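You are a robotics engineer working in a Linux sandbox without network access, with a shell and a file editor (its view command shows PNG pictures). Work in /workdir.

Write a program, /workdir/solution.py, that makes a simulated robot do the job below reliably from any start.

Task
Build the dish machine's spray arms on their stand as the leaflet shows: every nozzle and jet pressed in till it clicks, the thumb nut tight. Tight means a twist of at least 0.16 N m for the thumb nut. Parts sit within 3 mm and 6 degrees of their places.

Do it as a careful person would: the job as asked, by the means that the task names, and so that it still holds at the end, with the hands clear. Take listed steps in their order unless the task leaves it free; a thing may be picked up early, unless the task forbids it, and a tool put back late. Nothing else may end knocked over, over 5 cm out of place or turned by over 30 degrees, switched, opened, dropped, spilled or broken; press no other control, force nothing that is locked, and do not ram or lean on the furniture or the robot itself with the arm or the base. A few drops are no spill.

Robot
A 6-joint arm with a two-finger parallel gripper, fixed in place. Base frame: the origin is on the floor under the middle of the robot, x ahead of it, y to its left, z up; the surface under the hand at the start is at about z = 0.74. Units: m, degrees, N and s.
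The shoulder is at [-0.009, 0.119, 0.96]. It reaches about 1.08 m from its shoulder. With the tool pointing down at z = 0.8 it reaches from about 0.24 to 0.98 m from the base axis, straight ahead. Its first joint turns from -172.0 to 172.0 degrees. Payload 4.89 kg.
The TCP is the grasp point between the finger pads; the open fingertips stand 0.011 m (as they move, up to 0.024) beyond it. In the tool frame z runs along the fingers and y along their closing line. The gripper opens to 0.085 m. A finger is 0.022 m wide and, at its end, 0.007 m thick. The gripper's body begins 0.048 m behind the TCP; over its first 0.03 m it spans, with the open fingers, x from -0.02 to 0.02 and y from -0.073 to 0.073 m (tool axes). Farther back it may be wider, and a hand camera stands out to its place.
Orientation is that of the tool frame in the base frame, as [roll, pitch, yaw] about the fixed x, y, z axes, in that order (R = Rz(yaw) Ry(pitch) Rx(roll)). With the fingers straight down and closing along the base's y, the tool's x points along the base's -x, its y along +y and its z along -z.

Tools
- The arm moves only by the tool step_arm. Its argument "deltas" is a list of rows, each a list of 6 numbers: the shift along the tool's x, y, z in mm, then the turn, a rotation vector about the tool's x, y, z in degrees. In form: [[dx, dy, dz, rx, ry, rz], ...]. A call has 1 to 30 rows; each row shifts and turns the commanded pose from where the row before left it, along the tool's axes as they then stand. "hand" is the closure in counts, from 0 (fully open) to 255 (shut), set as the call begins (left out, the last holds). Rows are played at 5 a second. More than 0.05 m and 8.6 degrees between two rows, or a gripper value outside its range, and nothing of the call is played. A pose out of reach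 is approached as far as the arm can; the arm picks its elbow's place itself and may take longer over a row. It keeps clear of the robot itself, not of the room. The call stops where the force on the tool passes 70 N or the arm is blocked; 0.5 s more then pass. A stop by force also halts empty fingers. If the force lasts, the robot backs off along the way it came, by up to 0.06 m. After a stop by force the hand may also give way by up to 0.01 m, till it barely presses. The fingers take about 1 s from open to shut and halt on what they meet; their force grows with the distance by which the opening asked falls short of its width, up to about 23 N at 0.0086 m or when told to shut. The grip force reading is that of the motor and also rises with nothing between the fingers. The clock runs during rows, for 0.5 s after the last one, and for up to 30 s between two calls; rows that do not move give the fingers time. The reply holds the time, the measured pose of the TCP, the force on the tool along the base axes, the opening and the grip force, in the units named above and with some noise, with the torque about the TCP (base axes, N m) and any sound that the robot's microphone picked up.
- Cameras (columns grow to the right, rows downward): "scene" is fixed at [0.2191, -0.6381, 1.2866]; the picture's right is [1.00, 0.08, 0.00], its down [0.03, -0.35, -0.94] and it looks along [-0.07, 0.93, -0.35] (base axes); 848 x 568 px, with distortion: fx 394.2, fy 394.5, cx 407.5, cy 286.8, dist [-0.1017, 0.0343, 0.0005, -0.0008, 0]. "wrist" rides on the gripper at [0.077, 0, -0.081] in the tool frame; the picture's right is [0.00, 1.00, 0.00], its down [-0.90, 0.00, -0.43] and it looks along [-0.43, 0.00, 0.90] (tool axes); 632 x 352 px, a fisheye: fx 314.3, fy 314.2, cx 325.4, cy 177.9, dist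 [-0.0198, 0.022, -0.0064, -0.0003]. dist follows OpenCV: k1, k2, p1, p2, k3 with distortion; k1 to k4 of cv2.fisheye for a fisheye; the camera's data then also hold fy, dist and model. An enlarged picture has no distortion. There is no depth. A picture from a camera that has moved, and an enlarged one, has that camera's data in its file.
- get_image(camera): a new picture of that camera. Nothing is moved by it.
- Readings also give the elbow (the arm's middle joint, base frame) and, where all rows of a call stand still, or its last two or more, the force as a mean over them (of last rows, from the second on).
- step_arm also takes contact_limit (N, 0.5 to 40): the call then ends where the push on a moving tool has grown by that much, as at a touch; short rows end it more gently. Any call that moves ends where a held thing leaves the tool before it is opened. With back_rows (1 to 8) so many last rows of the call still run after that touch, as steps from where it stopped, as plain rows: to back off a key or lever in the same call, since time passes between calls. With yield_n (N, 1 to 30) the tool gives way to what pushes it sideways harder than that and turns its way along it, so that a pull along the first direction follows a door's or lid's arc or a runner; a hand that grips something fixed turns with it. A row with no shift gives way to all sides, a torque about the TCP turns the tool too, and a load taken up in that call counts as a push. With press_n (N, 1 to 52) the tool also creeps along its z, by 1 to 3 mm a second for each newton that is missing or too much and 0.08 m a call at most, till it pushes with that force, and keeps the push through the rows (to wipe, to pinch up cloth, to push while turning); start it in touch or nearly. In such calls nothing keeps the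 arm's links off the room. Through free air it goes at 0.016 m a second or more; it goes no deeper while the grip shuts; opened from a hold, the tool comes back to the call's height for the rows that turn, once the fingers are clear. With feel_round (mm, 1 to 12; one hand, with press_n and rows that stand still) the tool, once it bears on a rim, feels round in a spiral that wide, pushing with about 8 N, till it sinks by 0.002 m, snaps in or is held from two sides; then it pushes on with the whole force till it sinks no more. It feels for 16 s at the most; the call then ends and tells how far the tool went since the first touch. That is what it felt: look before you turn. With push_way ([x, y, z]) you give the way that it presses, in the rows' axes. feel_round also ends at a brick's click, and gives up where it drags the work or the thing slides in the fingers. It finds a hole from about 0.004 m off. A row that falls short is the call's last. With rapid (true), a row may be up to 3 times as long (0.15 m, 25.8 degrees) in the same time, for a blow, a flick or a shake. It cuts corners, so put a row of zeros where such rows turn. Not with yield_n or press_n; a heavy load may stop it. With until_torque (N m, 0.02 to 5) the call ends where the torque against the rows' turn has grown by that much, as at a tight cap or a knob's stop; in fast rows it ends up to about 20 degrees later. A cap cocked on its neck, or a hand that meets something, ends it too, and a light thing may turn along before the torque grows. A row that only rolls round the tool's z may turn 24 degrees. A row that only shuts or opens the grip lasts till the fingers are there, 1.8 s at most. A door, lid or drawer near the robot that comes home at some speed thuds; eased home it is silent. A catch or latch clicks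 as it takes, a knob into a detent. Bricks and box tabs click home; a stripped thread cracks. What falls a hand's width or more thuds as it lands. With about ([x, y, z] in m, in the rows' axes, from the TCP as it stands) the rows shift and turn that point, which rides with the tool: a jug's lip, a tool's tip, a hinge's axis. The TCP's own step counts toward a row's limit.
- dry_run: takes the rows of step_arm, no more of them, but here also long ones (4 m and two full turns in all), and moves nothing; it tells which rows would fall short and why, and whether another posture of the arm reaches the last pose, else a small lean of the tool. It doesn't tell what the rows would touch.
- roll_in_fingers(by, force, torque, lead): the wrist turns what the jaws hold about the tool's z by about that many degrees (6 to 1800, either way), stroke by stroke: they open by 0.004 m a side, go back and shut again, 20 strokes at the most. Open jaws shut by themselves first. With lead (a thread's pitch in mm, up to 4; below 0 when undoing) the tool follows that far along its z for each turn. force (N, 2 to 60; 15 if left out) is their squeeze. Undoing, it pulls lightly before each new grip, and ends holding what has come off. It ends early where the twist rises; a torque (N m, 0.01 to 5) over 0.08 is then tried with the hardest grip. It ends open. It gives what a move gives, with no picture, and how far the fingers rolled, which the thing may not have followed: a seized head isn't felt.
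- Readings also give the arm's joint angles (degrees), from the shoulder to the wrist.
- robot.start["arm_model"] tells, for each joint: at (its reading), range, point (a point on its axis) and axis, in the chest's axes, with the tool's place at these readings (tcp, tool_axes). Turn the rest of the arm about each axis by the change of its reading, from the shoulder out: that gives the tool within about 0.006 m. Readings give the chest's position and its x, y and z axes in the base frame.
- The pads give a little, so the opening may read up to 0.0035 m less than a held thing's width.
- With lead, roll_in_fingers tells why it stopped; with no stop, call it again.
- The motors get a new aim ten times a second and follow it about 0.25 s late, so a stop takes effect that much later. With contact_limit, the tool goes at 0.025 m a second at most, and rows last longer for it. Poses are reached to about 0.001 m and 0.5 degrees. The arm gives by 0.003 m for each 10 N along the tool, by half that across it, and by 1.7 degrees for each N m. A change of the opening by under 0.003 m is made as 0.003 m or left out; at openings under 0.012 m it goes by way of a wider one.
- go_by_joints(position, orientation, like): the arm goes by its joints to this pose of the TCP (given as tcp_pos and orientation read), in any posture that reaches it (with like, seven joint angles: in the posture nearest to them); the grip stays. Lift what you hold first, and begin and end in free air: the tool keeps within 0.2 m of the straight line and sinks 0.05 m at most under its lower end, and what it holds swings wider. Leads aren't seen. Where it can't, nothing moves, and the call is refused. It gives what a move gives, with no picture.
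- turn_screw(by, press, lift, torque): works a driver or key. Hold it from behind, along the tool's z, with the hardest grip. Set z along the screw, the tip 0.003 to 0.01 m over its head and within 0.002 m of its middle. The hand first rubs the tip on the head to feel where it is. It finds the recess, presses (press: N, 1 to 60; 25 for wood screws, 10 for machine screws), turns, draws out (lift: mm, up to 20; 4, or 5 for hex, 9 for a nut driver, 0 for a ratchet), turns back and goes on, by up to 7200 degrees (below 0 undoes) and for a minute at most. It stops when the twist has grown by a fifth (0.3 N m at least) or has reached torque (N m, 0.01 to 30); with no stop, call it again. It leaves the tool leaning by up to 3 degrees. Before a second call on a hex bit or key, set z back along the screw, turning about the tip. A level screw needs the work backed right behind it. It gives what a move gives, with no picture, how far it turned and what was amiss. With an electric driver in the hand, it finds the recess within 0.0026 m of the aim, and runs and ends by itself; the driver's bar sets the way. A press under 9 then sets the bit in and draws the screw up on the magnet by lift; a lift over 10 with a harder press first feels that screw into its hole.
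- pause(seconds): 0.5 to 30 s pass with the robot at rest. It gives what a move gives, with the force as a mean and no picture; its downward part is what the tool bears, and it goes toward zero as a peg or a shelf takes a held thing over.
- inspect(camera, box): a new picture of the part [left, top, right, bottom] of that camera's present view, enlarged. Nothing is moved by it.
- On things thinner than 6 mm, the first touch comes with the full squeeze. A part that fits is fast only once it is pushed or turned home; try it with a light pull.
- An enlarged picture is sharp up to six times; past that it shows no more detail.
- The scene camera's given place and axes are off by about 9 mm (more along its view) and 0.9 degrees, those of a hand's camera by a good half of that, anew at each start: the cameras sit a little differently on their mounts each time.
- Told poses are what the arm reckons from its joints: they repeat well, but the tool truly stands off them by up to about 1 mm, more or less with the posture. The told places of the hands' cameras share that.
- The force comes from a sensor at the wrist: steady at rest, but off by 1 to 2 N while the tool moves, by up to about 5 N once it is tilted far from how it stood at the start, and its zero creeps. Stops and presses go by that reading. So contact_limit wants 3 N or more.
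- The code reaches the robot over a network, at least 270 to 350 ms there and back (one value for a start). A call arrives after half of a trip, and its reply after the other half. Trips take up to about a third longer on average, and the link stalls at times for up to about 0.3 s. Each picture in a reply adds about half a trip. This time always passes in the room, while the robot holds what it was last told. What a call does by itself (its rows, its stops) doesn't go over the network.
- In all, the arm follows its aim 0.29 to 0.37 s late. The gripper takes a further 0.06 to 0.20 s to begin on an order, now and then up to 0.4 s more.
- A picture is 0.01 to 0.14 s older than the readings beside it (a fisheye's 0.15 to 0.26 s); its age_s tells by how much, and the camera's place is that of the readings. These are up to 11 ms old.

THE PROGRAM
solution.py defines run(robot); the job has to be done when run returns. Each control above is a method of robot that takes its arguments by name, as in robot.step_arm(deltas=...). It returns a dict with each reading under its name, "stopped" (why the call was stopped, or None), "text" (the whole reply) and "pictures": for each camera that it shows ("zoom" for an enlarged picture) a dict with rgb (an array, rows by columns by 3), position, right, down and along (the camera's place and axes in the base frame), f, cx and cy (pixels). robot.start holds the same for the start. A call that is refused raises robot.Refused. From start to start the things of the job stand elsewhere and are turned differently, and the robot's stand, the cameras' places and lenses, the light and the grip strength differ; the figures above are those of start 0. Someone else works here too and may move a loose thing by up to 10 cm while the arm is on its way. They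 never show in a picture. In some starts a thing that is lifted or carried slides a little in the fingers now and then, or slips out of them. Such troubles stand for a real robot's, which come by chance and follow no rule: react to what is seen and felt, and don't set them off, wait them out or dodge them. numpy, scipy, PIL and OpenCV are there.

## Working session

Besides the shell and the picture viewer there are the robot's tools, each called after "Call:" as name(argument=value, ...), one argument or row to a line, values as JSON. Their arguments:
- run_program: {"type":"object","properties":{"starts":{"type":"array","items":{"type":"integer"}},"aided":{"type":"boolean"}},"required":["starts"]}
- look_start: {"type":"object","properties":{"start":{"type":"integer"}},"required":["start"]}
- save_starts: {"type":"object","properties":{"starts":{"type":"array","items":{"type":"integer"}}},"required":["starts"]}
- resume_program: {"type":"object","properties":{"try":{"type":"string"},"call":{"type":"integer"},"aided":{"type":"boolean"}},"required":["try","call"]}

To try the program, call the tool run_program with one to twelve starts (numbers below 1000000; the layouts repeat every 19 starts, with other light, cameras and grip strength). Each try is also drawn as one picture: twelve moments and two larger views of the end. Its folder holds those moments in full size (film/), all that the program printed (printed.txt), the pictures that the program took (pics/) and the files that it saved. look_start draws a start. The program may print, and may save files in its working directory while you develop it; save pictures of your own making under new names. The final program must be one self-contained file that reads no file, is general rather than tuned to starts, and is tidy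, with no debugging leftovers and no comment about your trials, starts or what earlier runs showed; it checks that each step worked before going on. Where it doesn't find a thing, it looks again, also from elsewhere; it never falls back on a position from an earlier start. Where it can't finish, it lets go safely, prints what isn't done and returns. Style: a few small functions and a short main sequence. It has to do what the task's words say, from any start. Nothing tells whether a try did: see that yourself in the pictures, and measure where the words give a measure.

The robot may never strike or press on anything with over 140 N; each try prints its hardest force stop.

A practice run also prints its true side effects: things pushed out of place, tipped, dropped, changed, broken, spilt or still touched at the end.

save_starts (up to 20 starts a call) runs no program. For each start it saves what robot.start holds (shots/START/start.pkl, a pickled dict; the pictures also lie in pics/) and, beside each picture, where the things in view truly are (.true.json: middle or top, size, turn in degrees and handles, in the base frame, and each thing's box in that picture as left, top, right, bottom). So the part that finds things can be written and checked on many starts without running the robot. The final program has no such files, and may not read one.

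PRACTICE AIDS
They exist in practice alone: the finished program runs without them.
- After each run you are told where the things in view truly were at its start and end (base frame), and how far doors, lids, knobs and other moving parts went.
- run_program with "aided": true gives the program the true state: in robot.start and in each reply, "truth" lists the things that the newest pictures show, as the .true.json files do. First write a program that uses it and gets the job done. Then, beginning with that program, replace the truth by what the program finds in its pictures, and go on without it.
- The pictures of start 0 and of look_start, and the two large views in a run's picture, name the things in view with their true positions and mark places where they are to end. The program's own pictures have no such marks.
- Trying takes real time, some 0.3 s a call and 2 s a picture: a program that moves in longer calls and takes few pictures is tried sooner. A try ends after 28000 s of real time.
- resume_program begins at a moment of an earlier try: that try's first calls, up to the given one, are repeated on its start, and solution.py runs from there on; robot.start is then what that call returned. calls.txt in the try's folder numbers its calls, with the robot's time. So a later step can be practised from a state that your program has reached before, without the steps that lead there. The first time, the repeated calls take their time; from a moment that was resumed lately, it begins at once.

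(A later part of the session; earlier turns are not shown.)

```bash
cd /workdir && cat dev/src/20_vision.py dev/src/30_detect.py
```

```text
# ---------------------------------------------------------------- pictures and shape fitting

WOOD_COLOUR = np.array([185.0, 160.0, 112.0])


class Camera:
    """The hand camera: where it is said to sit on the tool, and the error of that."""

    def __init__(self, start, tool):
        self.lens = start["pictures"]["wrist"]
        self.on_tool = inverse(tool) @ self.told_pose(self.lens)
        self.error, self.gain = np.eye(4), np.ones(3)

    def balance(self, views):
        """Sets the colour gains so that the bench, the yellowest large thing in view, gets a set colour."""
        colours = np.vstack([cv2.blur(view.rgb, (7, 7)).reshape(-1, 3) for view in views]) + 4.0
        colours = colours[colours[:, 1] > 60]
        yellow = np.log(colours[:, 1] / colours[:, 2])
        self.gain = WOOD_COLOUR / np.median(colours[yellow > np.percentile(yellow, 96) - 0.1], 0)
        tint_layer.cache_clear()

    @staticmethod
    def told_pose(picture):
        axes = np.stack([picture["right"], picture["down"], picture["along"]], 1)
        return pose(np.array(picture["position"]) * 1000, Rotation.from_matrix(axes).as_matrix())

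    def box_around(self, tool, target, half_width):
        """The part of the fisheye picture that shows the target and that much on each side."""
        ray = apply(inverse(tool @ self.on_tool), target)
        rows, columns = self.lens["rgb"].shape[:2]
        u, v = unit(ray[:2]) * np.radians(angle_between(ray, Z)) * self.lens["f"] + [self.lens["cx"], self.lens["cy"]]
        half = min(np.arctan2(half_width, np.linalg.norm(ray)) * self.lens["f"], columns / 2 - 1)
        u, v = np.clip(u, half, columns - half), np.clip(v, 12, rows - 12)
        return [int(u - half), int(v - 12), int(u + half), int(v + 12)]


class View:
    """An enlarged, and so undistorted, picture from the hand camera."""

    def __init__(self, picture, camera, opening):
        self.camera, self.told, self.opening = camera, camera.told_pose(picture), opening
        self.rgb, self.f = picture["rgb"], picture["f"]
        self.centre = np.array([picture["cx"], picture["cy"]])
        self.tool = self.told @ inverse(camera.on_tool)
        self.size = np.array(self.rgb.shape[1::-1])

    @property
    def pose(self):
        return self.told @ self.camera.error

    @property
    def from_base(self):
        return inverse(self.pose)

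    def project(self, points):
        local = apply(self.from_base, points)
        return self.centre + self.f * local[..., :2] / np.maximum(local[..., 2:], 5)

    def on_level(self, pixels, z):
        """Where the rays through these pixels meet the height z."""
        flat = (np.asarray(pixels, float) - self.centre) / self.f
        rays = np.concatenate([flat, np.ones_like(flat[..., :1])], -1) @ self.pose[:3, :3].T
        return self.pose[:3, 3] + rays * (z - self.pose[2, 3]) / np.minimum(rays[..., 2:], -1e-3)

    def scale(self, point):
        """Pixels for each mm at that point."""
        return self.f / max(apply(self.from_base, point)[2], 5)

    def mask(self, solids, grow=0.0):
        image = np.zeros(self.rgb.shape[:2], np.uint8)
        for solid in solids:
            if (apply(self.from_base, solid)[:, 2] > 5).any():
                fill(image, self.project(solid), 1)
        return (cv2.dilate(image, disc(grow)) if grow >= 1 else image) > 0

    @cached_property
    def hand(self):
        """Where the gripper hides the bench."""
        half, tip = self.opening / 2, fingertip(self.opening)
        links = [np.vstack([box((-20, 20), (s * half, s * (half + 35)), (tip - 36,)),
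                            box((-20, 20), (s * 6, s * 73), (-55,))]) for s in (1, -1)]
        solids = finger_boxes(self.opening, self.opening) + links + [box((-20, 20), (-73, 73), (-55, -46))]
        return self.mask([apply(self.tool, solid) for solid in solids], min(self.f * 0.02, 25))

    def cover(self, things, z):
        """Where the gripper or one of the things hides what lies at the height z."""
        solids = [np.c_[solid[:, :2], np.maximum(solid[:, 2], z)]
                  for thing in things for solid in thing.solids if solid[:, 2].max() > z]
        return self.hand | self.mask(solids, 1 + self.f / 400)

    def shows(self, pixels, hidden=None, border=2):
        inside = ((pixels > border) & (pixels < self.size - 1 - border)).all(-1)
        if hidden is None:
            return inside
        u, v = np.moveaxis(np.clip(pixels, 0, self.size - 1).astype(int), -1, 0)
        return inside & ~hidden[v, u]

    def layer(self, tint):
        return tint_layer(self, tint)

    def stain(self, tint):
        """Which pixels have that tint."""
        red, green, blue = cv2.split(self.layer("log"))
        return {"blue": lambda: blue - red > 0.25,
                "red": lambda: red - green > np.maximum(0.36, 1.5 * (green - blue)),
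                "green": lambda: np.minimum(green - red, green - blue) > 0.12,
                "orange": lambda: (red - green > 0.265 + 0.2 * (5 - red)) & (green - blue > red - green) & (red > 4.6),
                "dark": lambda: (np.maximum(red, blue) < 4.75) | ((np.abs(red - blue) < 0.12) & (red < 5.1))}[tint]()


@lru_cache(maxsize=24)
def tint_layer(view, tint):
    """The picture as a layer that is high on things of one tint; "log" keeps all three colours."""
    rgb = cv2.GaussianBlur((view.rgb * view.camera.gain).astype(np.float32), (0, 0), 0.9)
    red, green, blue = cv2.split(rgb)
    return {"log": lambda: np.log(rgb + 12), "blue": lambda: (blue - red) / 120, "red": lambda: (red - green) / 100,
            "green": lambda: (green - red) / 90, "orange": lambda: (red - blue - 0.4 * green) / 100,
            "dark": lambda: -np.sqrt(red + green) / 5, "white": lambda: blue / 100,
            "wood": lambda: np.clip((np.log((green + 4) / (blue + 4)) - 0.21) / 0.04, -1, 1)}[tint]()


def trace(view, T, corners, spacing):
    """Points along a closed line of a thing's corners, with their pixels and the normals there."""
    loop = np.vstack([corners, corners[:1]])
    pixels = view.project(apply(T, loop))
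    steps = np.diff(pixels, axis=0)
    run = np.r_[0, np.cumsum(np.linalg.norm(steps, axis=1) + 1e-6)]
    at = np.linspace(0, run[-1], max(int(run[-1] / spacing), 12), endpoint=False)
    points = np.stack([np.interp(at, run, column) for column in loop.T], 1)
    normals = unit(steps[np.searchsorted(run, at, "right") - 1] @ [[0, -1], [1, 0]])
    return points, view.project(apply(T, points)), normals


def outline(view, kind, T, spacing):
    """Points on the silhouette of a thing, with their pixels and outward normals."""
    hulls, parts = [], []
    for solid in kind.solids:
        pixels = view.project(apply(T, solid))
        order = cv2.convexHull(pixels.astype(np.float32), returnPoints=False)[:, 0]
        normals = unit((np.roll(pixels[order], -1, 0) - pixels[order]) @ [[0, -1], [1, 0]])
        hulls.append((normals, dot(normals, pixels[order])))
        parts.append(trace(view, T, solid[order], spacing))
    points, pixels, normals = (np.vstack(column) for column in zip(*parts))
    outside = np.all([((pixels + 0.4 * normals) @ n.T - c).max(1) > 0 for n, c in hulls], 0)
    return points[outside], pixels[outside], normals[outside]


def edge_offsets(layer, pixels, normals, span):
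    """How far along each normal the nearest strong edge lies, and how strong it is."""
    step = max(1.0, span / 10)
    ticks = np.arange(-np.ceil(span / step) - 2, np.ceil(span / step) + 3) * step
    line = pixels[:, None] + ticks[:, None] * normals[:, None]
    sides = [line + side * (normals @ [[0, 1], [-1, 0]])[:, None] for side in (-2, 0, 2)]
    values = np.mean([cv2.remap(layer, side.astype(np.float32), None, cv2.INTER_LINEAR,
                                borderMode=cv2.BORDER_REPLICATE) for side in sides], 0)
    fall = values[:, :-2] - values[:, 2:]
    strength = np.linalg.norm(fall, axis=2) if fall.ndim == 3 else fall
    before, here, after = strength[:, :-2], strength[:, 1:-1], strength[:, 2:]
    peaks = here * (here >= before) * (here >= after) * np.exp(-0.7 * (ticks[2:-2] / span) ** 2)
    best = np.arange(len(pixels)), peaks.argmax(1)
    bend = np.maximum(2 * here[best] - before[best] - after[best], 1e-6)
    return ticks[2:-2][best[1]] + step * np.clip((after[best] - before[best]) / bend / 2, -1, 1), peaks[best]


def match_edges(view, kind, T, reach, hidden):
    """Pairs points of the shape with edges within reach: points, edge pixels, normals and weights."""
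    scale = view.scale(T[:3, 3])
    span, spacing = max(reach * scale, 2.5), max(scale * 0.8, 4.0)
    lines = [(outline(view, kind, T, spacing), kind.tint)] if kind.tint else []
    if kind.marks and dot(T[:3, 2], unit(view.pose[:3, 3] - T[:3, 3])) > 0.3:
        traced = [trace(view, T, mark, spacing / 2) for mark in kind.marks]
        lines.append(([np.vstack(column) for column in zip(*traced)], "log"))
    found = [np.zeros((0, 8))]
    for (points, pixels, normals), tint in lines:
        seen = view.shows(pixels, hidden)
        if seen.any():
            offsets, strength = edge_offsets(view.layer(tint), pixels[seen], normals[seen], span)
            edges = pixels[seen] + offsets[:, None] * normals[seen]
            found.append(np.c_[points[seen], edges, normals[seen], np.clip(strength / 0.1 - 0.3, 0, 1)])
    found = np.vstack(found)
    return found[:, :3], found[:, 3:5], found[:, 5:7], found[:, 7]


def misfit(view, T, centre, swell, match):
    """The points' distances from their edges in pixels, and how these change with the thing, camera and swell."""
    points, edges, normals, _ = match
    world, axes = apply(T, points), view.pose[:3, :3]
    local = apply(view.from_base, world)
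    scale = view.f / local[:, 2]
    slope = np.c_[normals, -dot(normals, local[:, :2]) / local[:, 2]] * scale[:, None]
    pull = slope @ axes.T
    jacobian = np.c_[pull, np.cross(world - centre, pull), -slope, -np.cross(local, slope), scale]
    return dot(view.project(world) - edges, normals) + swell * scale, jacobian


def fit(views, kind, T, doubt, reaches, hidden=None, up=Z, calibrate=False):
    """Fits a shape to pictures, from the pose T on. Returns the pose and the share of its edges found.

    doubt is how far T may be off: across and along the direction up, in tilt from it and in heading about it.
    The last unknown is the swell, by which blur and reflections move all edges outward.
    """
    hidden = hidden or [None] * len(views)
    side, height, tilt, heading = doubt
    mount = [12, 12, 12, 0.02, 0.02, 0.02] if calibrate else [1e-6] * 6
    axes = block_diag(swing(Z, up), swing(Z, up), np.eye(7))
    prior = axes * np.r_[side, side, height, np.radians([tilt, tilt, heading]), mount, 0.2] ** -2.0 @ axes.T
    moved, camera = np.zeros(13), views[0].camera
    for reach in reaches:
        matches = [match_edges(view, kind, T, reach, mask) for view, mask in zip(views, hidden)]
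        for narrowing in (0.5, 0.25, 0.15):
            centre, normal, gradient = apply(T, kind.middle), prior.copy(), prior @ moved
            for view, match in zip(views, matches):
                error, jacobian = misfit(view, T, centre, moved[12], match)
                width = max(reach * view.scale(centre) * narrowing, 0.6)
                weight = match[3] / (width ** 2 + error ** 2) * min(1.0, 60 / max(len(error), 1))
                normal += jacobian.T * weight @ jacobian
                gradient += jacobian.T @ (weight * error)
            step = -np.linalg.solve(normal, gradient)
            moved += step
            T = pose(centre + step[:3], Rotation.from_rotvec(step[3:6]).as_matrix()) @ shifted(T, -centre)
            if calibrate:
                camera.error = camera.error @ pose(step[6:9], Rotation.from_rotvec(step[9:12]).as_matrix())
    errors = [np.abs(misfit(view, T, centre, moved[12], match)[0]) / max(0.4 * view.scale(centre), 1.2)
              for view, match in zip(views, matches)]
    hits = np.concatenate([match[3] * (error < 1) for match, error in zip(matches, errors)])
    return T, (hits.mean() if len(hits) > 15 else 0.0)


def best_fit(fits):
    """The best of some pairs of a pose and its quality."""
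    return max(fits, key=lambda pair: pair[1])


# ---------------------------------------------------------------- finding things

class Patch:
    """A square of the bench's plane in cells; x runs along the columns and y along the rows."""

    def __init__(self, centre, half, cell):
        self.corner, self.cell, self.count = np.asarray(centre)[:2] - half, cell, int(2 * half / cell) + 1

    def blank(self):
        return np.zeros((self.count, self.count), np.float32)

    def cells(self, points):
        return (points[..., :2] - self.corner) / self.cell

    def points(self, cells, z):
        flat = self.corner + np.asarray(cells) * self.cell
        return np.concatenate([flat, np.full_like(flat[..., :1], z)], -1)

    def everywhere(self, z):
        return self.points(np.indices((self.count, self.count))[::-1].transpose(1, 2, 0), z)

    def read(self, image, points):
        columns, rows = np.moveaxis(np.clip(self.cells(points) + 0.5, 0, self.count - 1).astype(np.int32), -1, 0)
        return image[rows, columns]

    def mask(self, solids):
        image = self.blank()
        for solid in solids:
            fill(image, self.cells(solid), 1)
        return image

    def wood(self, views, things, z):
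        """The plane at height z as the views show it: 1 for wood, -1 for anything else, 0 if unseen."""
        points = self.everywhere(z)
        total, weights = self.blank(), self.blank()
        for view in views:
            pixels = view.project(points).astype(np.float32)
            rays = points - view.pose[:3, 3]
            seen = view.shows(pixels, view.cover(things, z - 25))
            weight = seen * (view.f * rays[..., 2] / dot(rays, rays)) ** 4
            total += weight * cv2.remap(view.layer("wood"), pixels, None, cv2.INTER_LINEAR)
            weights += weight
        return total / (weights + 1e-4)


def figure_matches(wood, patch, kind, headings):
    """For each heading, where the kind's figure best stands out from the wood: (score, cell, heading)."""
    reach = max(np.linalg.norm(piece[:, :2], axis=1).max() for piece in kind.plate)
    stencil = Patch((0, 0), patch.cell * np.ceil((reach + 25) / patch.cell), patch.cell)
    for heading in headings:
        inside = stencil.mask([piece @ turn(Z, heading).T for piece in kind.plate])
        around = cv2.dilate(inside, disc(18 / patch.cell)) - cv2.dilate(inside, disc(5 / patch.cell))
        if kind is LEAFLET:
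            around *= 1 - stencil.mask([box((0, 80), (-250, 250), (0,)) @ turn(Z, heading).T])
        scores = [cv2.filter2D(wood, -1, part / abs(part.sum()), borderType=cv2.BORDER_CONSTANT)
                  for part in (around, -inside)]
        _, score, _, cell = cv2.minMaxLoc(np.minimum(*scores) + 0.5 * np.maximum(*scores))
        yield score / 1.5, cell, heading


def find_large(views, kind, known, patch, level, headings=range(0, 180, 3)):
    """Looks for the stand, the board, the leaflet or an arm; returns None if it does not show."""
    top = level + max(piece[:, 2].max() for piece in kind.plate)
    score, cell, heading = max(figure_matches(patch.wood(views, known, top), patch, kind, headings))
    if score < 0.45:
        return None
    place = patch.points(cell, level)
    views = [view for view in views if view.shows(view.project(place), border=-300)]
    hidden = [view.cover(known, top) for view in views]
    guesses = flat_pose(place, heading + np.array([0, 180] if kind is BOARD else [0]))
    T, support = best_fit(fit(views, kind, guess, (8, 0.05, 0.02, 4), (8, 6, 4, 2.5), hidden) for guess in guesses)
    return Thing(kind, T) if support > (0.6 if kind in ARMS else 0.3) else None


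def resting_poses(kind):
    """The ways in which a small part can rest, as poses with the bench at z = 0 under its middle."""
    rotations, heights = [np.eye(3)], [kind.middle[2]]
    if kind in PLUGS:
        rotations, heights = rotations + [turn(X, 180)], heights + [kind.height - kind.middle[2]]
    if kind in PLUGS or kind is SLEEVE:
        lying = list(turn(Z, np.arange(0, 360 if kind in PLUGS else 180, 15)) @ turn(Y, 90))
        rotations, heights = rotations + lying, heights + [kind.width / 2] * len(lying)
    return pose(np.outer(heights, Z), np.array(rotations)) @ pose(-kind.middle)


def blobs(view, kind, taken):
    """Where the picture has the kind's colour, with holes filled. For the nut, where it is not wood."""
    stain = (view.stain(kind.tint) if kind.tint else view.layer("wood") < 0) & ~taken
    contours = cv2.findContours(stain.astype(np.uint8), cv2.RETR_EXTERNAL, cv2.CHAIN_APPROX_SIMPLE)[0]
    return cv2.drawContours(np.zeros(stain.shape, np.uint8), contours, -1, 1, -1) > 0


def figure(view, kind, T):
    """The pixels on which a thing's colour is to be expected. The nut's sides mirror what is around it."""
    return view.mask([apply(T, solid) for solid in (kind.solids if kind.tint else kind.marks)])


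def likeness(view, kind, T, stain, hidden):
    """The share of a thing's figure that has its colour, and the share of the figure that is in view."""
    pixels = view.project(apply(T, np.vstack(kind.solids))).astype(np.float32)
    shown = figure(view, kind, T) & ~hidden
    whole = cv2.contourArea(cv2.convexHull(pixels))
    return np.count_nonzero(shown & stain) / (np.count_nonzero(shown) + 1), np.count_nonzero(shown) / (whole + 1)


def thick_spots(view, kind, stain, level):
    """The middles of the blobs that are thick enough to be such a part, thickest first."""
    depth = cv2.distanceTransform(stain.astype(np.uint8), cv2.DIST_L2, 5)
    for _ in range(30):
        _, radius, _, pixel = cv2.minMaxLoc(depth)
        if radius < 2:
            return
        expected = kind.width / 2 * view.scale(view.on_level(pixel, level))
        cv2.circle(depth, pixel, int(max(radius, expected) * 1.3), 0, -1)
        if 0.5 * expected < radius < 1.6 * expected:
            yield pixel


def dark_holes(view, kind, stain, level):
    """Dark spots in the stain that have the size of a drab part's hole, darkest first."""
    scale = view.scale(view.on_level(view.size / 2, level))
    size, shade = DRAB[kind] * scale, view.layer("log")[..., 1]
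    depth = cv2.GaussianBlur(shade, (0, 0), 1.6 * size) - cv2.GaussianBlur(shade, (0, 0), 0.5 * size)
    depth *= stain & (cv2.blur(stain.astype(np.float32), (int(20 * scale),) * 2) > 0.6)
    for _ in range(10):
        _, contrast, _, pixel = cv2.minMaxLoc(depth)
        if contrast < 0.12:
            return
        cv2.circle(depth, pixel, int(2.5 * size), 0, -1)
        yield pixel


def blob_middle(stain, pixel, radius):
    """The middle of the stain around a pixel."""
    spots = np.argwhere(stain)[:, ::-1]
    for _ in range(3):
        near = spots[np.linalg.norm(spots - pixel, axis=1) < radius]
        pixel = near.mean(0) if len(near) else pixel
    return pixel


def fit_small(views, kind, guess, doubt, reaches, hidden):
    """Fits a small part. The nut's lobes may lie either way, and its tilt is changed only for a much better fit."""
    if kind is not NUT:
        return fit(views, kind, guess, doubt, reaches, hidden)
    untilted = best_fit(fit(views, kind, guess @ spun(heading), (doubt[0], 0.5, 1, doubt[3]), reaches, hidden)
                        for heading in (0, 22.5))
    T, support = fit(views, kind, untilted[0], doubt, reaches, hidden)
    return best_fit([untilted, (T, support - 0.1)])


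def best_match(view, kind, guesses, stain, hidden):
    """Fits a few unlike guesses that cover the most of the colour; returns the best pose and its quality."""
    def gain(T):
        shown = figure(view, kind, T) & ~hidden
        return (2 * np.count_nonzero(shown & stain) - np.count_nonzero(shown)) / view.scale(T[:3, 3]) ** 2

    def unlike(a, b):
        return angle_between(a[:3, 2], b[:3, 2]) > 25 or abs(a[2, 3] - b[2, 3]) > 5

    chosen, results = [], []
    for guess in sorted(guesses, key=gain, reverse=True):
        if len(chosen) < 4 and all(unlike(guess, other) for other in chosen):
            chosen.append(guess)
            T, support = fit_small([view], kind, guess, (4, 0.5, 8, 15), (4, 2, 1.2), [hidden])
            results.append((T, support * likeness(view, kind, T, stain, hidden)[0]))
    return best_fit(results)
```

```bash
cd /workdir && cat dev/src/35_bench.py dev/src/40_arm.py dev/src/50_plan.py
```

```text
# ---------------------------------------------------------------- what is known of the bench

GOOD_MATCH = 0.45


class Relief:
    """The height of the highest thing over each cell of a patch."""

    def __init__(self, patch, things, ground):
        self.patch, self.heights, self.grown = patch, patch.blank() + ground, {}
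        solids = [solid for thing in things for solid in thing.solids]
        for solid in sorted(solids, key=lambda solid: solid[:, 2].max()):
            fill(self.heights, patch.cells(solid), solid[:, 2].max())

    def near(self, points, margin):
        """The greatest height within the margin of each point."""
        if margin not in self.grown:
            self.grown[margin] = cv2.dilate(self.heights, disc(margin / self.patch.cell))
        return self.patch.read(self.grown[margin], points)

    def gap(self, points, margin):
        """How far the lowest of each row of points is above what lies within the margin."""
        return (points[..., 2] - self.near(points, margin)).min(-1)


class Bench:
    """The things on the bench and the lie of the bench itself."""

    def __init__(self, stand):
        self.stand, self.level = stand.pose, stand.pose[2, 3]
        self.things = [stand, Thing(SPINDLE, stand.pose)]
        self.patch = Patch(stand.pose[:3, 3], 1000, 4)
        self.back = self.stand[:3, 1] * np.sign(self.stand[:3, 1] @ self.stand[:3, 3])
        self.top, self.bare = self.patch.blank() + 1, self.patch.blank()
        self.ground = self.patch.blank() + self.level
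        self.last_seen, self.phantoms = {}, []

    def of(self, *kinds):
        return [thing for thing in self.things if thing.kind in kinds]

    def loose(self, *kinds):
        return [thing for thing in self.of(*kinds) if not thing.seated]

    def lacking(self, kind):
        """How many parts of that kind the stand still lacks."""
        return kind.count - sum(thing.seated for thing in self.of(kind))

    def others(self, thing):
        return [other for other in self.things if other is not thing]

    def nearest(self, kind, place, reach):
        """The loose thing of that kind that is nearest to a place, if there is one within reach."""
        distances = {thing: np.linalg.norm(thing.middle - place) for thing in self.loose(kind)}
        return min((thing for thing in distances if distances[thing] < reach), key=distances.get, default=None)

    def forget(self, thing):
        self.things.remove(thing)
        self.last_seen[thing.kind] = thing.middle

    def add(self, thing):
        """Notes a part, in place of anything loose that it has been taken for."""
        mistaken = self.nearest(thing.kind, thing.middle, 15)
        self.things = self.others(mistaken) + [thing]

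    def chart(self, views):
        """Maps the bench top and the large loose things on it."""
        self.things = [thing for thing in self.things if thing not in self.loose(BOARD, *ARMS)]
        for kind in (LEAFLET, BOARD, *ARMS):
            if not self.of(kind):
                headings = heading_of(self.back) + np.arange(-45, 46, 3) if kind is LEAFLET else range(0, 180, 3)
                found = find_large(views, kind, self.things, self.patch, self.level, headings)
                self.things += [found] if found else []
        wood = self.patch.wood(views, self.things, self.level)
        self.top = self.best_rectangle(np.clip(wood - 0.6, -0.4, 0.4) * (wood != 0))
        self.bare = self.top * (cv2.blur(wood, (3, 3)) > 0.1)
        self.fence(wood)

    def best_rectangle(self, scores):
        """The cells of the rectangle around the stand, and square to it, that has the highest sum."""
        steps = (apply(inverse(self.stand), self.patch.everywhere(0))[..., :2] / self.patch.cell + 400).astype(int)
        inside = np.abs(steps - 400) < 50
        for axis in (0, 1, 0, 1):
            run = np.cumsum(np.bincount(steps[..., axis].ravel(), (scores * inside[..., 1 - axis]).ravel()))
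            inside[..., axis] = (steps[..., axis] > run[:400].argmin()) & (steps[..., axis] <= 400 + run[400:].argmax())
        return inside.all(-1).astype(np.float32)

    def fence(self, wood):
        """Raises the ground over strange things, beside the bench and behind the leaflet, where the wall is."""
        behind = self.patch.everywhere(0) @ self.back
        front = behind[self.top > 0].min()
        wall = max([(solid @ self.back).max() for thing in self.of(LEAFLET) for solid in thing.solids], default=1000)
        strange = cv2.morphologyEx((wood < 0) * self.top, cv2.MORPH_OPEN, disc(6)) > 0
        strange &= behind > self.stand[:3, 3] @ self.back
        beside = (self.top == 0) & (behind > front + 60)
        self.ground = self.level + np.select([behind > wall + 20, beside, strange], [700, 80, 60]).astype(np.float32)

    def relief(self, things, around=None):
        """A coarse relief of the whole bench, or a fine one around a point."""
        if around is None:
            return Relief(self.patch, things, self.ground)
        return Relief(Patch(around, 140, 0.75), things, self.level)

    def guesses(self, view, kind, pixel, by_hole):
        """The poses in which a part could rest with its middle or its hole at a pixel, by the height it rests on."""
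        flat = self.of(STAND, BOARD, *ARMS)
        relief = self.relief(flat, view.on_level(pixel, self.level + 40))
        floors = {solid[:, 2].max() for thing in flat for solid in thing.solids[:3 if thing.kind is STAND else None]}
        found, on_bench = {}, []
        for floor, T in product(floors | {self.level}, resting_poses(kind)[:1 if by_hole else None]):
            seen = apply(T, Z * kind.height if by_hole else kind.middle)
            place = view.on_level(pixel, floor + seen[2]) - seen
            if floor == self.level:
                on_bench.append(shifted(T, place))
            if abs(relief.near(place, 0) - floor) < 0.5:
                found.setdefault(floor, []).append(shifted(T, place))
        return found or {self.level: on_bench}

    def match(self, view, kind, stain, pixel, others, by_hole, taken=False):
        """The part that best explains a hole or the stain at a pixel; its quality is 0 if too little of it shows."""
        if not by_hole:
            pixel = blob_middle(stain, pixel, 0.85 * kind.width * view.scale(view.on_level(pixel, self.level + 10)))
        found = []
        for floor, guesses in self.guesses(view, kind, pixel, by_hole).items():
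            hidden = view.cover(others, max(floor + 9, self.level + 18)) | taken
            T, quality = best_match(view, kind, guesses, stain, hidden)
            shown = likeness(view, kind, T, stain, hidden)[1]
            found.append(Thing(kind, T, view=view, quality=quality * (shown > 0.45)))
        return max(found, key=lambda thing: thing.quality)

    def update(self, view):
        """Brings the small loose parts in line with what the view shows."""
        for thing in self.loose(*SMALL):
            self.confirm(view, thing)
        for kind in SMALL:
            if kind not in DRAB or not any(thing.is_sure for thing in self.of(kind)):
                self.discover(view, kind)

    def confirm(self, view, thing):
        """Measures a part anew if this view is about as sharp as any before, and forgets it if it is gone."""
        kind, sharpness = thing.kind, min(thing.view.scale(thing.middle), 2.5) if thing.view else 0
        if view.scale(thing.middle) < 0.8 * sharpness or not view.shows(view.project(thing.middle)):
            return
        hidden = view.cover(self.others(thing), max(thing.middle[2], self.level + 18))
        stain = blobs(view, kind, hidden)
        coloured, shown = likeness(view, kind, thing.pose, stain, hidden)
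        if shown < 0.5:
            return
        pixel = view.project(apply(thing.pose, Z * kind.height if kind is NUT else kind.middle))
        fresh = self.match(view, kind, stain, pixel, self.others(thing), by_hole=kind is NUT)
        T, quality = best_fit([best_match(view, kind, [thing.pose], stain, hidden), (fresh.pose, fresh.quality)])
        if quality > GOOD_MATCH:
            thing.pose, thing.view, thing.quality = T, view, quality
        elif coloured < 0.25 or thing.quality < 0.65:
            self.forget(thing)

    def explained(self, view, *kinds):
        """Where the view shows the gripper, the leaflet or known things of these kinds."""
        solids = [solid for thing in self.of(LEAFLET, *kinds) for solid in thing.solids]
        return view.hand | view.mask(solids, 2 * view.scale(view.on_level(view.size / 2, self.level)))

    def sightings(self, view, kind):
        """What could be parts of that kind, going by blobs of its colour and, if it is drab, by dark holes."""
        def on_bench(pixel):
            place = view.on_level(pixel, self.level + 10)
            return self.patch.read(self.top, place) and self.patch.read(self.ground, place) < self.level + 100

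        if kind.tint:
            taken = self.explained(view, STAND, SPINDLE, *ORDER) if kind in DRAB else self.explained(view, kind)
            stain = blobs(view, kind, taken)
            for pixel in filter(on_bench, thick_spots(view, kind, stain, self.level)):
                yield self.match(view, kind, stain, pixel, self.things, by_hole=False, taken=taken & (kind in DRAB))
        if kind in DRAB:
            stain = blobs(view, kind, self.explained(view, SPINDLE, *ORDER))
            sockets = view.mask([apply(board.pose, mark) for board in self.of(BOARD) for mark in BOARD.marks], 2)
            for pixel in filter(on_bench, dark_holes(view, kind, stain & ~sockets, self.level)):
                yield self.match(view, kind, stain, pixel, self.things, by_hole=True)

    def discover(self, view, kind):
        """Adds the parts of one kind that the view shows and that are not known."""
        for found in sorted(self.sightings(view, kind), key=lambda thing: -thing.quality):
            known = self.of(kind) + [thing for thing in self.phantoms if thing.kind is kind and found.quality < 0.75]
            if found.quality > GOOD_MATCH and all(np.linalg.norm(found.middle - thing.middle) > 0.8 * kind.width
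                                                  for thing in known):
                self.things.append(found)


# ---------------------------------------------------------------- the arm

class Kinematics:
    """Joint angles for tool poses, in the elbow-up posture that the arm starts in."""

    def __init__(self, start):
        model = start["arm_model"]
        points, axes, tcp = np.array(model["point"]) * 1000, np.array(model["axis"]), np.array(model["tcp"]) * 1000
        self.base = points[0] + np.array(start["chest position"]) * 1000
        self.offset = (points[5] - points[0]) @ axes[1]
        self.upper = np.linalg.norm(np.cross(points[3] - points[1], axes[1]))
        self.fore = np.linalg.norm(np.cross(points[4] - points[3], axes[1]))
        self.wrist, self.hand = (points[5] - tcp) @ axes[5], (tcp - points[5]) @ axes[6]
        self.ranges = np.delete(np.array(model["range"], float), 2, 0)
        self.ranges[0], self.ranges[2, 0], self.ranges[4] = (-104, 118), 14, (25, 155)

    def solve(self, T):
        """The joint angles (NaN out of reach) and points along the wrist and the forearm."""
        z = T[..., :3, 2]
        head = T[..., :3, 3] - self.hand * z - self.base
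        with np.errstate(invalid="ignore"):
            yaw = np.radians(heading_of(head)) - np.arcsin(self.offset / np.linalg.norm(head[..., :2], axis=-1))
            ahead = np.stack([np.cos(yaw), np.sin(yaw), 0 * yaw], -1)
            left = np.cross(Z, ahead)
            link = unit(np.cross(z, left))
            knuckle = head - self.wrist * link
            out, up = dot(knuckle, ahead), knuckle[..., 2]
            elbow = np.arccos((out ** 2 + up ** 2 - self.upper ** 2 - self.fore ** 2) / (2 * self.upper * self.fore))
        shoulder = np.arctan2(out, up) - np.arctan2(self.fore * np.sin(elbow), self.upper + self.fore * np.cos(elbow))
        pitch = shoulder + elbow + np.arctan2(link[..., 2], dot(link, ahead))
        roll = np.arctan2(dot(np.cross(T[..., :3, 0], link), z), -dot(link, T[..., :3, 0]))
        joints = np.degrees(np.stack([yaw, shoulder, elbow, pitch, np.arccos(dot(z, left)), roll], -1))
        bend = self.upper * (np.sin(shoulder)[..., None] * ahead + np.cos(shoulder)[..., None] * Z)
        inner = knuckle - self.offset * left
        links = [head + 60 * z, head, knuckle, knuckle - 65 * left, inner, 0.75 * inner + 0.25 * bend,
                 0.5 * (inner + bend)]
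        return joints, np.nan_to_num(np.stack(links, -2)) + self.base

    def slack(self, joints):
        """The degrees left to the nearest end of a joint's range; negative out of reach."""
        room = np.minimum(joints - self.ranges[:, 0], self.ranges[:, 1] - joints).min(-1)
        return np.nan_to_num(room, nan=-1.0)

    @staticmethod
    def rotation(joints):
        yaw, shoulder, elbow, pitch, side, roll = np.moveaxis(joints, -1, 0)
        return (turn(Z, yaw) @ turn(Y, shoulder + elbow - pitch) @ turn(X, 90 - side)
                @ np.diag([-1.0, 1, -1]) @ turn(Z, roll))


def rows_through(poses):
    """The shifts and turns, each in the tool's own axes, that lead from each pose to the next."""
    steps = inverse(poses[:-1]) @ poses[1:]
    return np.c_[steps[:, :3, 3], Rotation.from_matrix(steps[:, :3, :3]).as_rotvec(degrees=True)]


class Arm:
    """Moves the tool to poses and keeps the newest readings."""

    def __init__(self, robot):
        self.robot, self.reading, self.heard = robot, robot.start, []
        self.kinematics = Kinematics(robot.start)
        self.camera = Camera(robot.start, self.pose)
        self.aim = self.pose

    @property
    def pose(self):
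        rotation = Rotation.from_euler("xyz", self.reading["orientation"], degrees=True).as_matrix()
        return pose(np.array(self.reading["tcp_pos"]) * 1000, rotation)

    @property
    def joints(self):
        return np.delete(self.reading["joint angles"], 2)

    @property
    def opening(self):
        return float(np.clip(self.reading["gripper_width"] * 1000, 0, FULL_OPENING))

    def call(self, control, **arguments):
        """Runs one control of the robot; returns why it stopped early, if it did."""
        try:
            self.reading = getattr(self.robot, control)(**arguments)
        except self.robot.Refused as refusal:
            raise Trouble(f"{control} was refused: {refusal}") from refusal
        self.heard += re.findall(r"heard: (.*)", self.reading["text"])
        self.aim = self.pose
        return self.reading["stopped"]

    def follow(self, poses, opening=None, **options):
        """Plays one row for each pose; returns why it stopped early, if it did."""
        rows = rows_through(np.array([self.aim, *poses])).tolist()
        if opening is not None:
            options["hand"] = int(round(255 * max(1 - opening / FULL_OPENING, 0)))
        for first in range(0, len(rows), 30):
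            stopped = self.call("step_arm", deltas=rows[first:first + 30], **options)
            if stopped:
                return stopped
        self.aim = poses[-1]
        return None

    def line(self, start, goal, stride=40.0):
        """Poses from start to goal: the TCP goes straight, or round the base, and the joints turn the tool evenly."""
        first, last = self.kinematics.solve(np.array([start, goal]))[0]
        if np.isnan([first, last]).any():
            raise OutOfReach("a pose is out of reach")
        nearest = min(distance_out(start[:3, 3]), distance_out(goal[:3, 3]), EASY_REACH)

        def divided(count):
            places = np.linspace(start[:3, 3], goal[:3, 3], count + 1)
            places[:, :2] *= np.maximum(nearest / distance_out(places), 1)[:, None]
            return pose(places, self.kinematics.rotation(np.linspace(first, last, count + 1)))

        trial = divided(12)
        steps = rows_through(trial) * [1, 1, 1, 5, 5, 5]
        longest = np.linalg.norm(steps.reshape(-1, 3), axis=1).max()
        return list(divided(int(12 * longest / stride) + 1)[1:])

    def land(self, poses, opening=None):
        """Follows poses through free air and ends with a short row, as that is tracked most closely."""
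        start, goal = self.aim, poses[-1]
        stopped = self.follow([*poses[:-1], shifted(goal, 3 * Z), goal, goal], opening)
        if stopped:
            raise Trouble(f"the arm was {stopped}")
        if np.linalg.norm(self.pose[:3, 3] - goal[:3, 3]) > 8:
            reached = np.argmin([np.linalg.norm(T - self.pose) for T in poses])
            self.aim = self.pose
            self.follow(self.line(self.aim, [start, *poses][max(reached - 1, 0)]))
            raise OutOfReach("the arm fell short of a pose")
        self.aim = between(goal, self.pose, 0.5)

    def move(self, goal, opening=None):
        self.land(self.line(self.aim, goal), opening)

    def descend(self, goal, limit=6):
        """Lowers the tool to the goal by feel; returns by how many mm it ends above it."""
        count = int(np.linalg.norm(goal[:3, 3] - self.aim[:3, 3]) / 4) + 1
        self.follow([between(self.aim, goal, (i + 1) / count) for i in range(count)], contact_limit=limit)
        return self.pose[2, 3] - goal[2, 3]

    def push(self, force, poses=None, **options):
        """Pushes straight down, standing still or through the poses."""
        down = self.aim[:3, :3].T @ -Z
        self.follow(poses or [self.aim] * 6, press_n=force, push_way=down.tolist(), **options)

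    def lift(self, height, opening=None):
        """Goes straight up from wherever the arm was last sent, which after a push is below where it is."""
        count = int(height / 20) + 1
        self.follow([shifted(self.aim, height * min((i + 1) / count, 1) * Z) for i in range(count + 1)], opening)
        self.aim = self.pose

    def set_opening(self, opening):
        self.follow([self.aim] * (2 + int(abs(opening - self.opening) / 17)), opening)

    def picture(self, target, half_width):
        frame = self.camera.box_around(self.pose, target, half_width)
        return View(self.robot.inspect(camera="wrist", box=frame)["pictures"]["zoom"], self.camera, self.opening)


# ---------------------------------------------------------------- planning

LINK_RADIUS = 50
BODY_SKIN = skin(BODY_BOXES, 13)
HOVER = 45
STEEPEST_LEAN = 72


@lru_cache
def finger_skin(opening, shut, spacing):
    return skin(finger_boxes(opening, shut), spacing)


def hand_skin(opening):
    return np.vstack([BODY_SKIN, finger_skin(round(opening), 0, 13)])


def in_batches(measure, tools):
    return np.concatenate([np.zeros(0)] + [measure(tools[i:i + 300].astype(np.float32))
                                           for i in range(0, len(tools), 300)])


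def lean_of(tools):
    return angle_between(tools[..., :3, 2], -Z)


def turn_between(tools, other):
    traces = np.sum(tools[..., :3, :3] * other[:3, :3], axis=(-1, -2))
    return np.degrees(np.arccos(np.clip((traces - 1) / 2, -1, 1)))


def drawn_in(tool, most):
    """The pose shifted by at most that much toward a distance from the base at which the arm moves freely."""
    place = tool[:3, 3]
    return shifted(tool, unit(place * [1, 1, 0]) * np.clip(EASY_REACH - distance_out(place), -most, most))


class Planner:
    """Judges tool poses against what is known of the bench."""

    def __init__(self, kinematics, bench):
        self.kinematics, self.bench = kinematics, bench

    def slack(self, tools):
        """The degrees left in the joints' ranges; negative out of reach or near the robot's own column."""
        joints, links = self.kinematics.solve(tools)
        apart = np.linalg.norm(links[..., :4, :2] - self.kinematics.base[:2], axis=-1).min(-1) > 230
        return np.where(apart, self.kinematics.slack(joints), -1.0)

    def strain(self, tools, headroom):
        """A cost for poses that are awkward there or that much higher up; infinite out of reach."""
        slack = np.minimum(self.slack(tools), self.slack(shifted(tools, headroom * Z)))
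        cost = np.maximum(20 - slack, 0) / 4 + np.maximum(lean_of(tools) - 45, 0) / 8
        return np.where((slack > 3) & (lean_of(tools) < STEEPEST_LEAN), cost, np.inf)

    def rise(self, tools, points, relief, margin):
        """How far each pose must rise for the arm's links and these points of the tool to keep a margin."""
        def measure(batch):
            links = relief.gap(self.kinematics.solve(batch)[1], LINK_RADIUS + margin) - LINK_RADIUS
            return margin - np.minimum(relief.gap(apply(batch, points), margin), links)
        return in_batches(measure, tools)

    def airspace(self):
        """The relief to travel over: nowhere lower than a loose part that may have been put there."""
        relief = self.bench.relief(self.bench.things)
        relief.heights = np.maximum(relief.heights, self.bench.level + 28)
        return relief

    def way(self, line, points):
        """Lifts a close-set line of poses over what is under it; returns the poses to play."""
        line = np.array(line)
        needed = line[:, 2, 3] + np.maximum(self.rise(line, points, self.airspace(), 14), 0)
        steps = np.abs(np.subtract.outer(np.arange(len(line)), np.arange(len(line))))
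        lifted = line.copy()
        lifted[:, 2, 3] = (needed - 12 * np.maximum(steps - 2, 0)).max(1)
        if np.isnan(self.kinematics.solve(lifted)[0]).any():
            raise OutOfReach("the way is out of reach")
        end = shifted(line[-1], (needed[-1] - line[-1, 2, 3]) * Z)
        poses = [line[0]]
        for target in [lifted[0], *lifted[:-1:2], lifted[-1], lifted[-1], end]:
            count = int(np.linalg.norm(target[:3, 3] - poses[-1][:3, 3]) / 46) + 1
            poses += [between(poses[-1], target, (i + 1) / count) for i in range(count)]
        return poses[1:]

    def viewpoint(self, target, distance, slant, camera, joints, eyes):
        """A clear pose that shows the target at about that slant, and not as from the camera's recent places."""
        headings, leans, gazes = grid(np.arange(-150, 151, 30), (-25, -10, 5, 20, 35), (3, 14, 25))
        headings = headings + heading_of(target)
        rays = aimed(target, headings, leans + gazes)[:, :3, 2]
        tools = aimed(target - distance * rays, headings, leans) @ pose(-camera.on_tool[:3, 3])
        relief = self.airspace()
        clear = (self.slack(tools) > 8) & (self.rise(tools, hand_skin(FULL_OPENING), relief, 14) <= 0)
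        if not clear.any():
            raise Trouble("there is no clear viewpoint")
        sight = target - np.arange(56, 160, 8)[:, None] * rays[:, None]
        effort = np.abs(self.kinematics.solve(tools)[0] - joints).max(1)
        cost = np.abs(np.abs(leans + gazes) - slant) + effort / 8 + 40 * (relief.gap(sight, 14) < 0)
        cost += sum(10 * np.exp(-(angle_between(rays, target - eye) / 22) ** 2) for eye in eyes)
        return tools[np.argmin(np.where(clear, cost, np.inf))]
```

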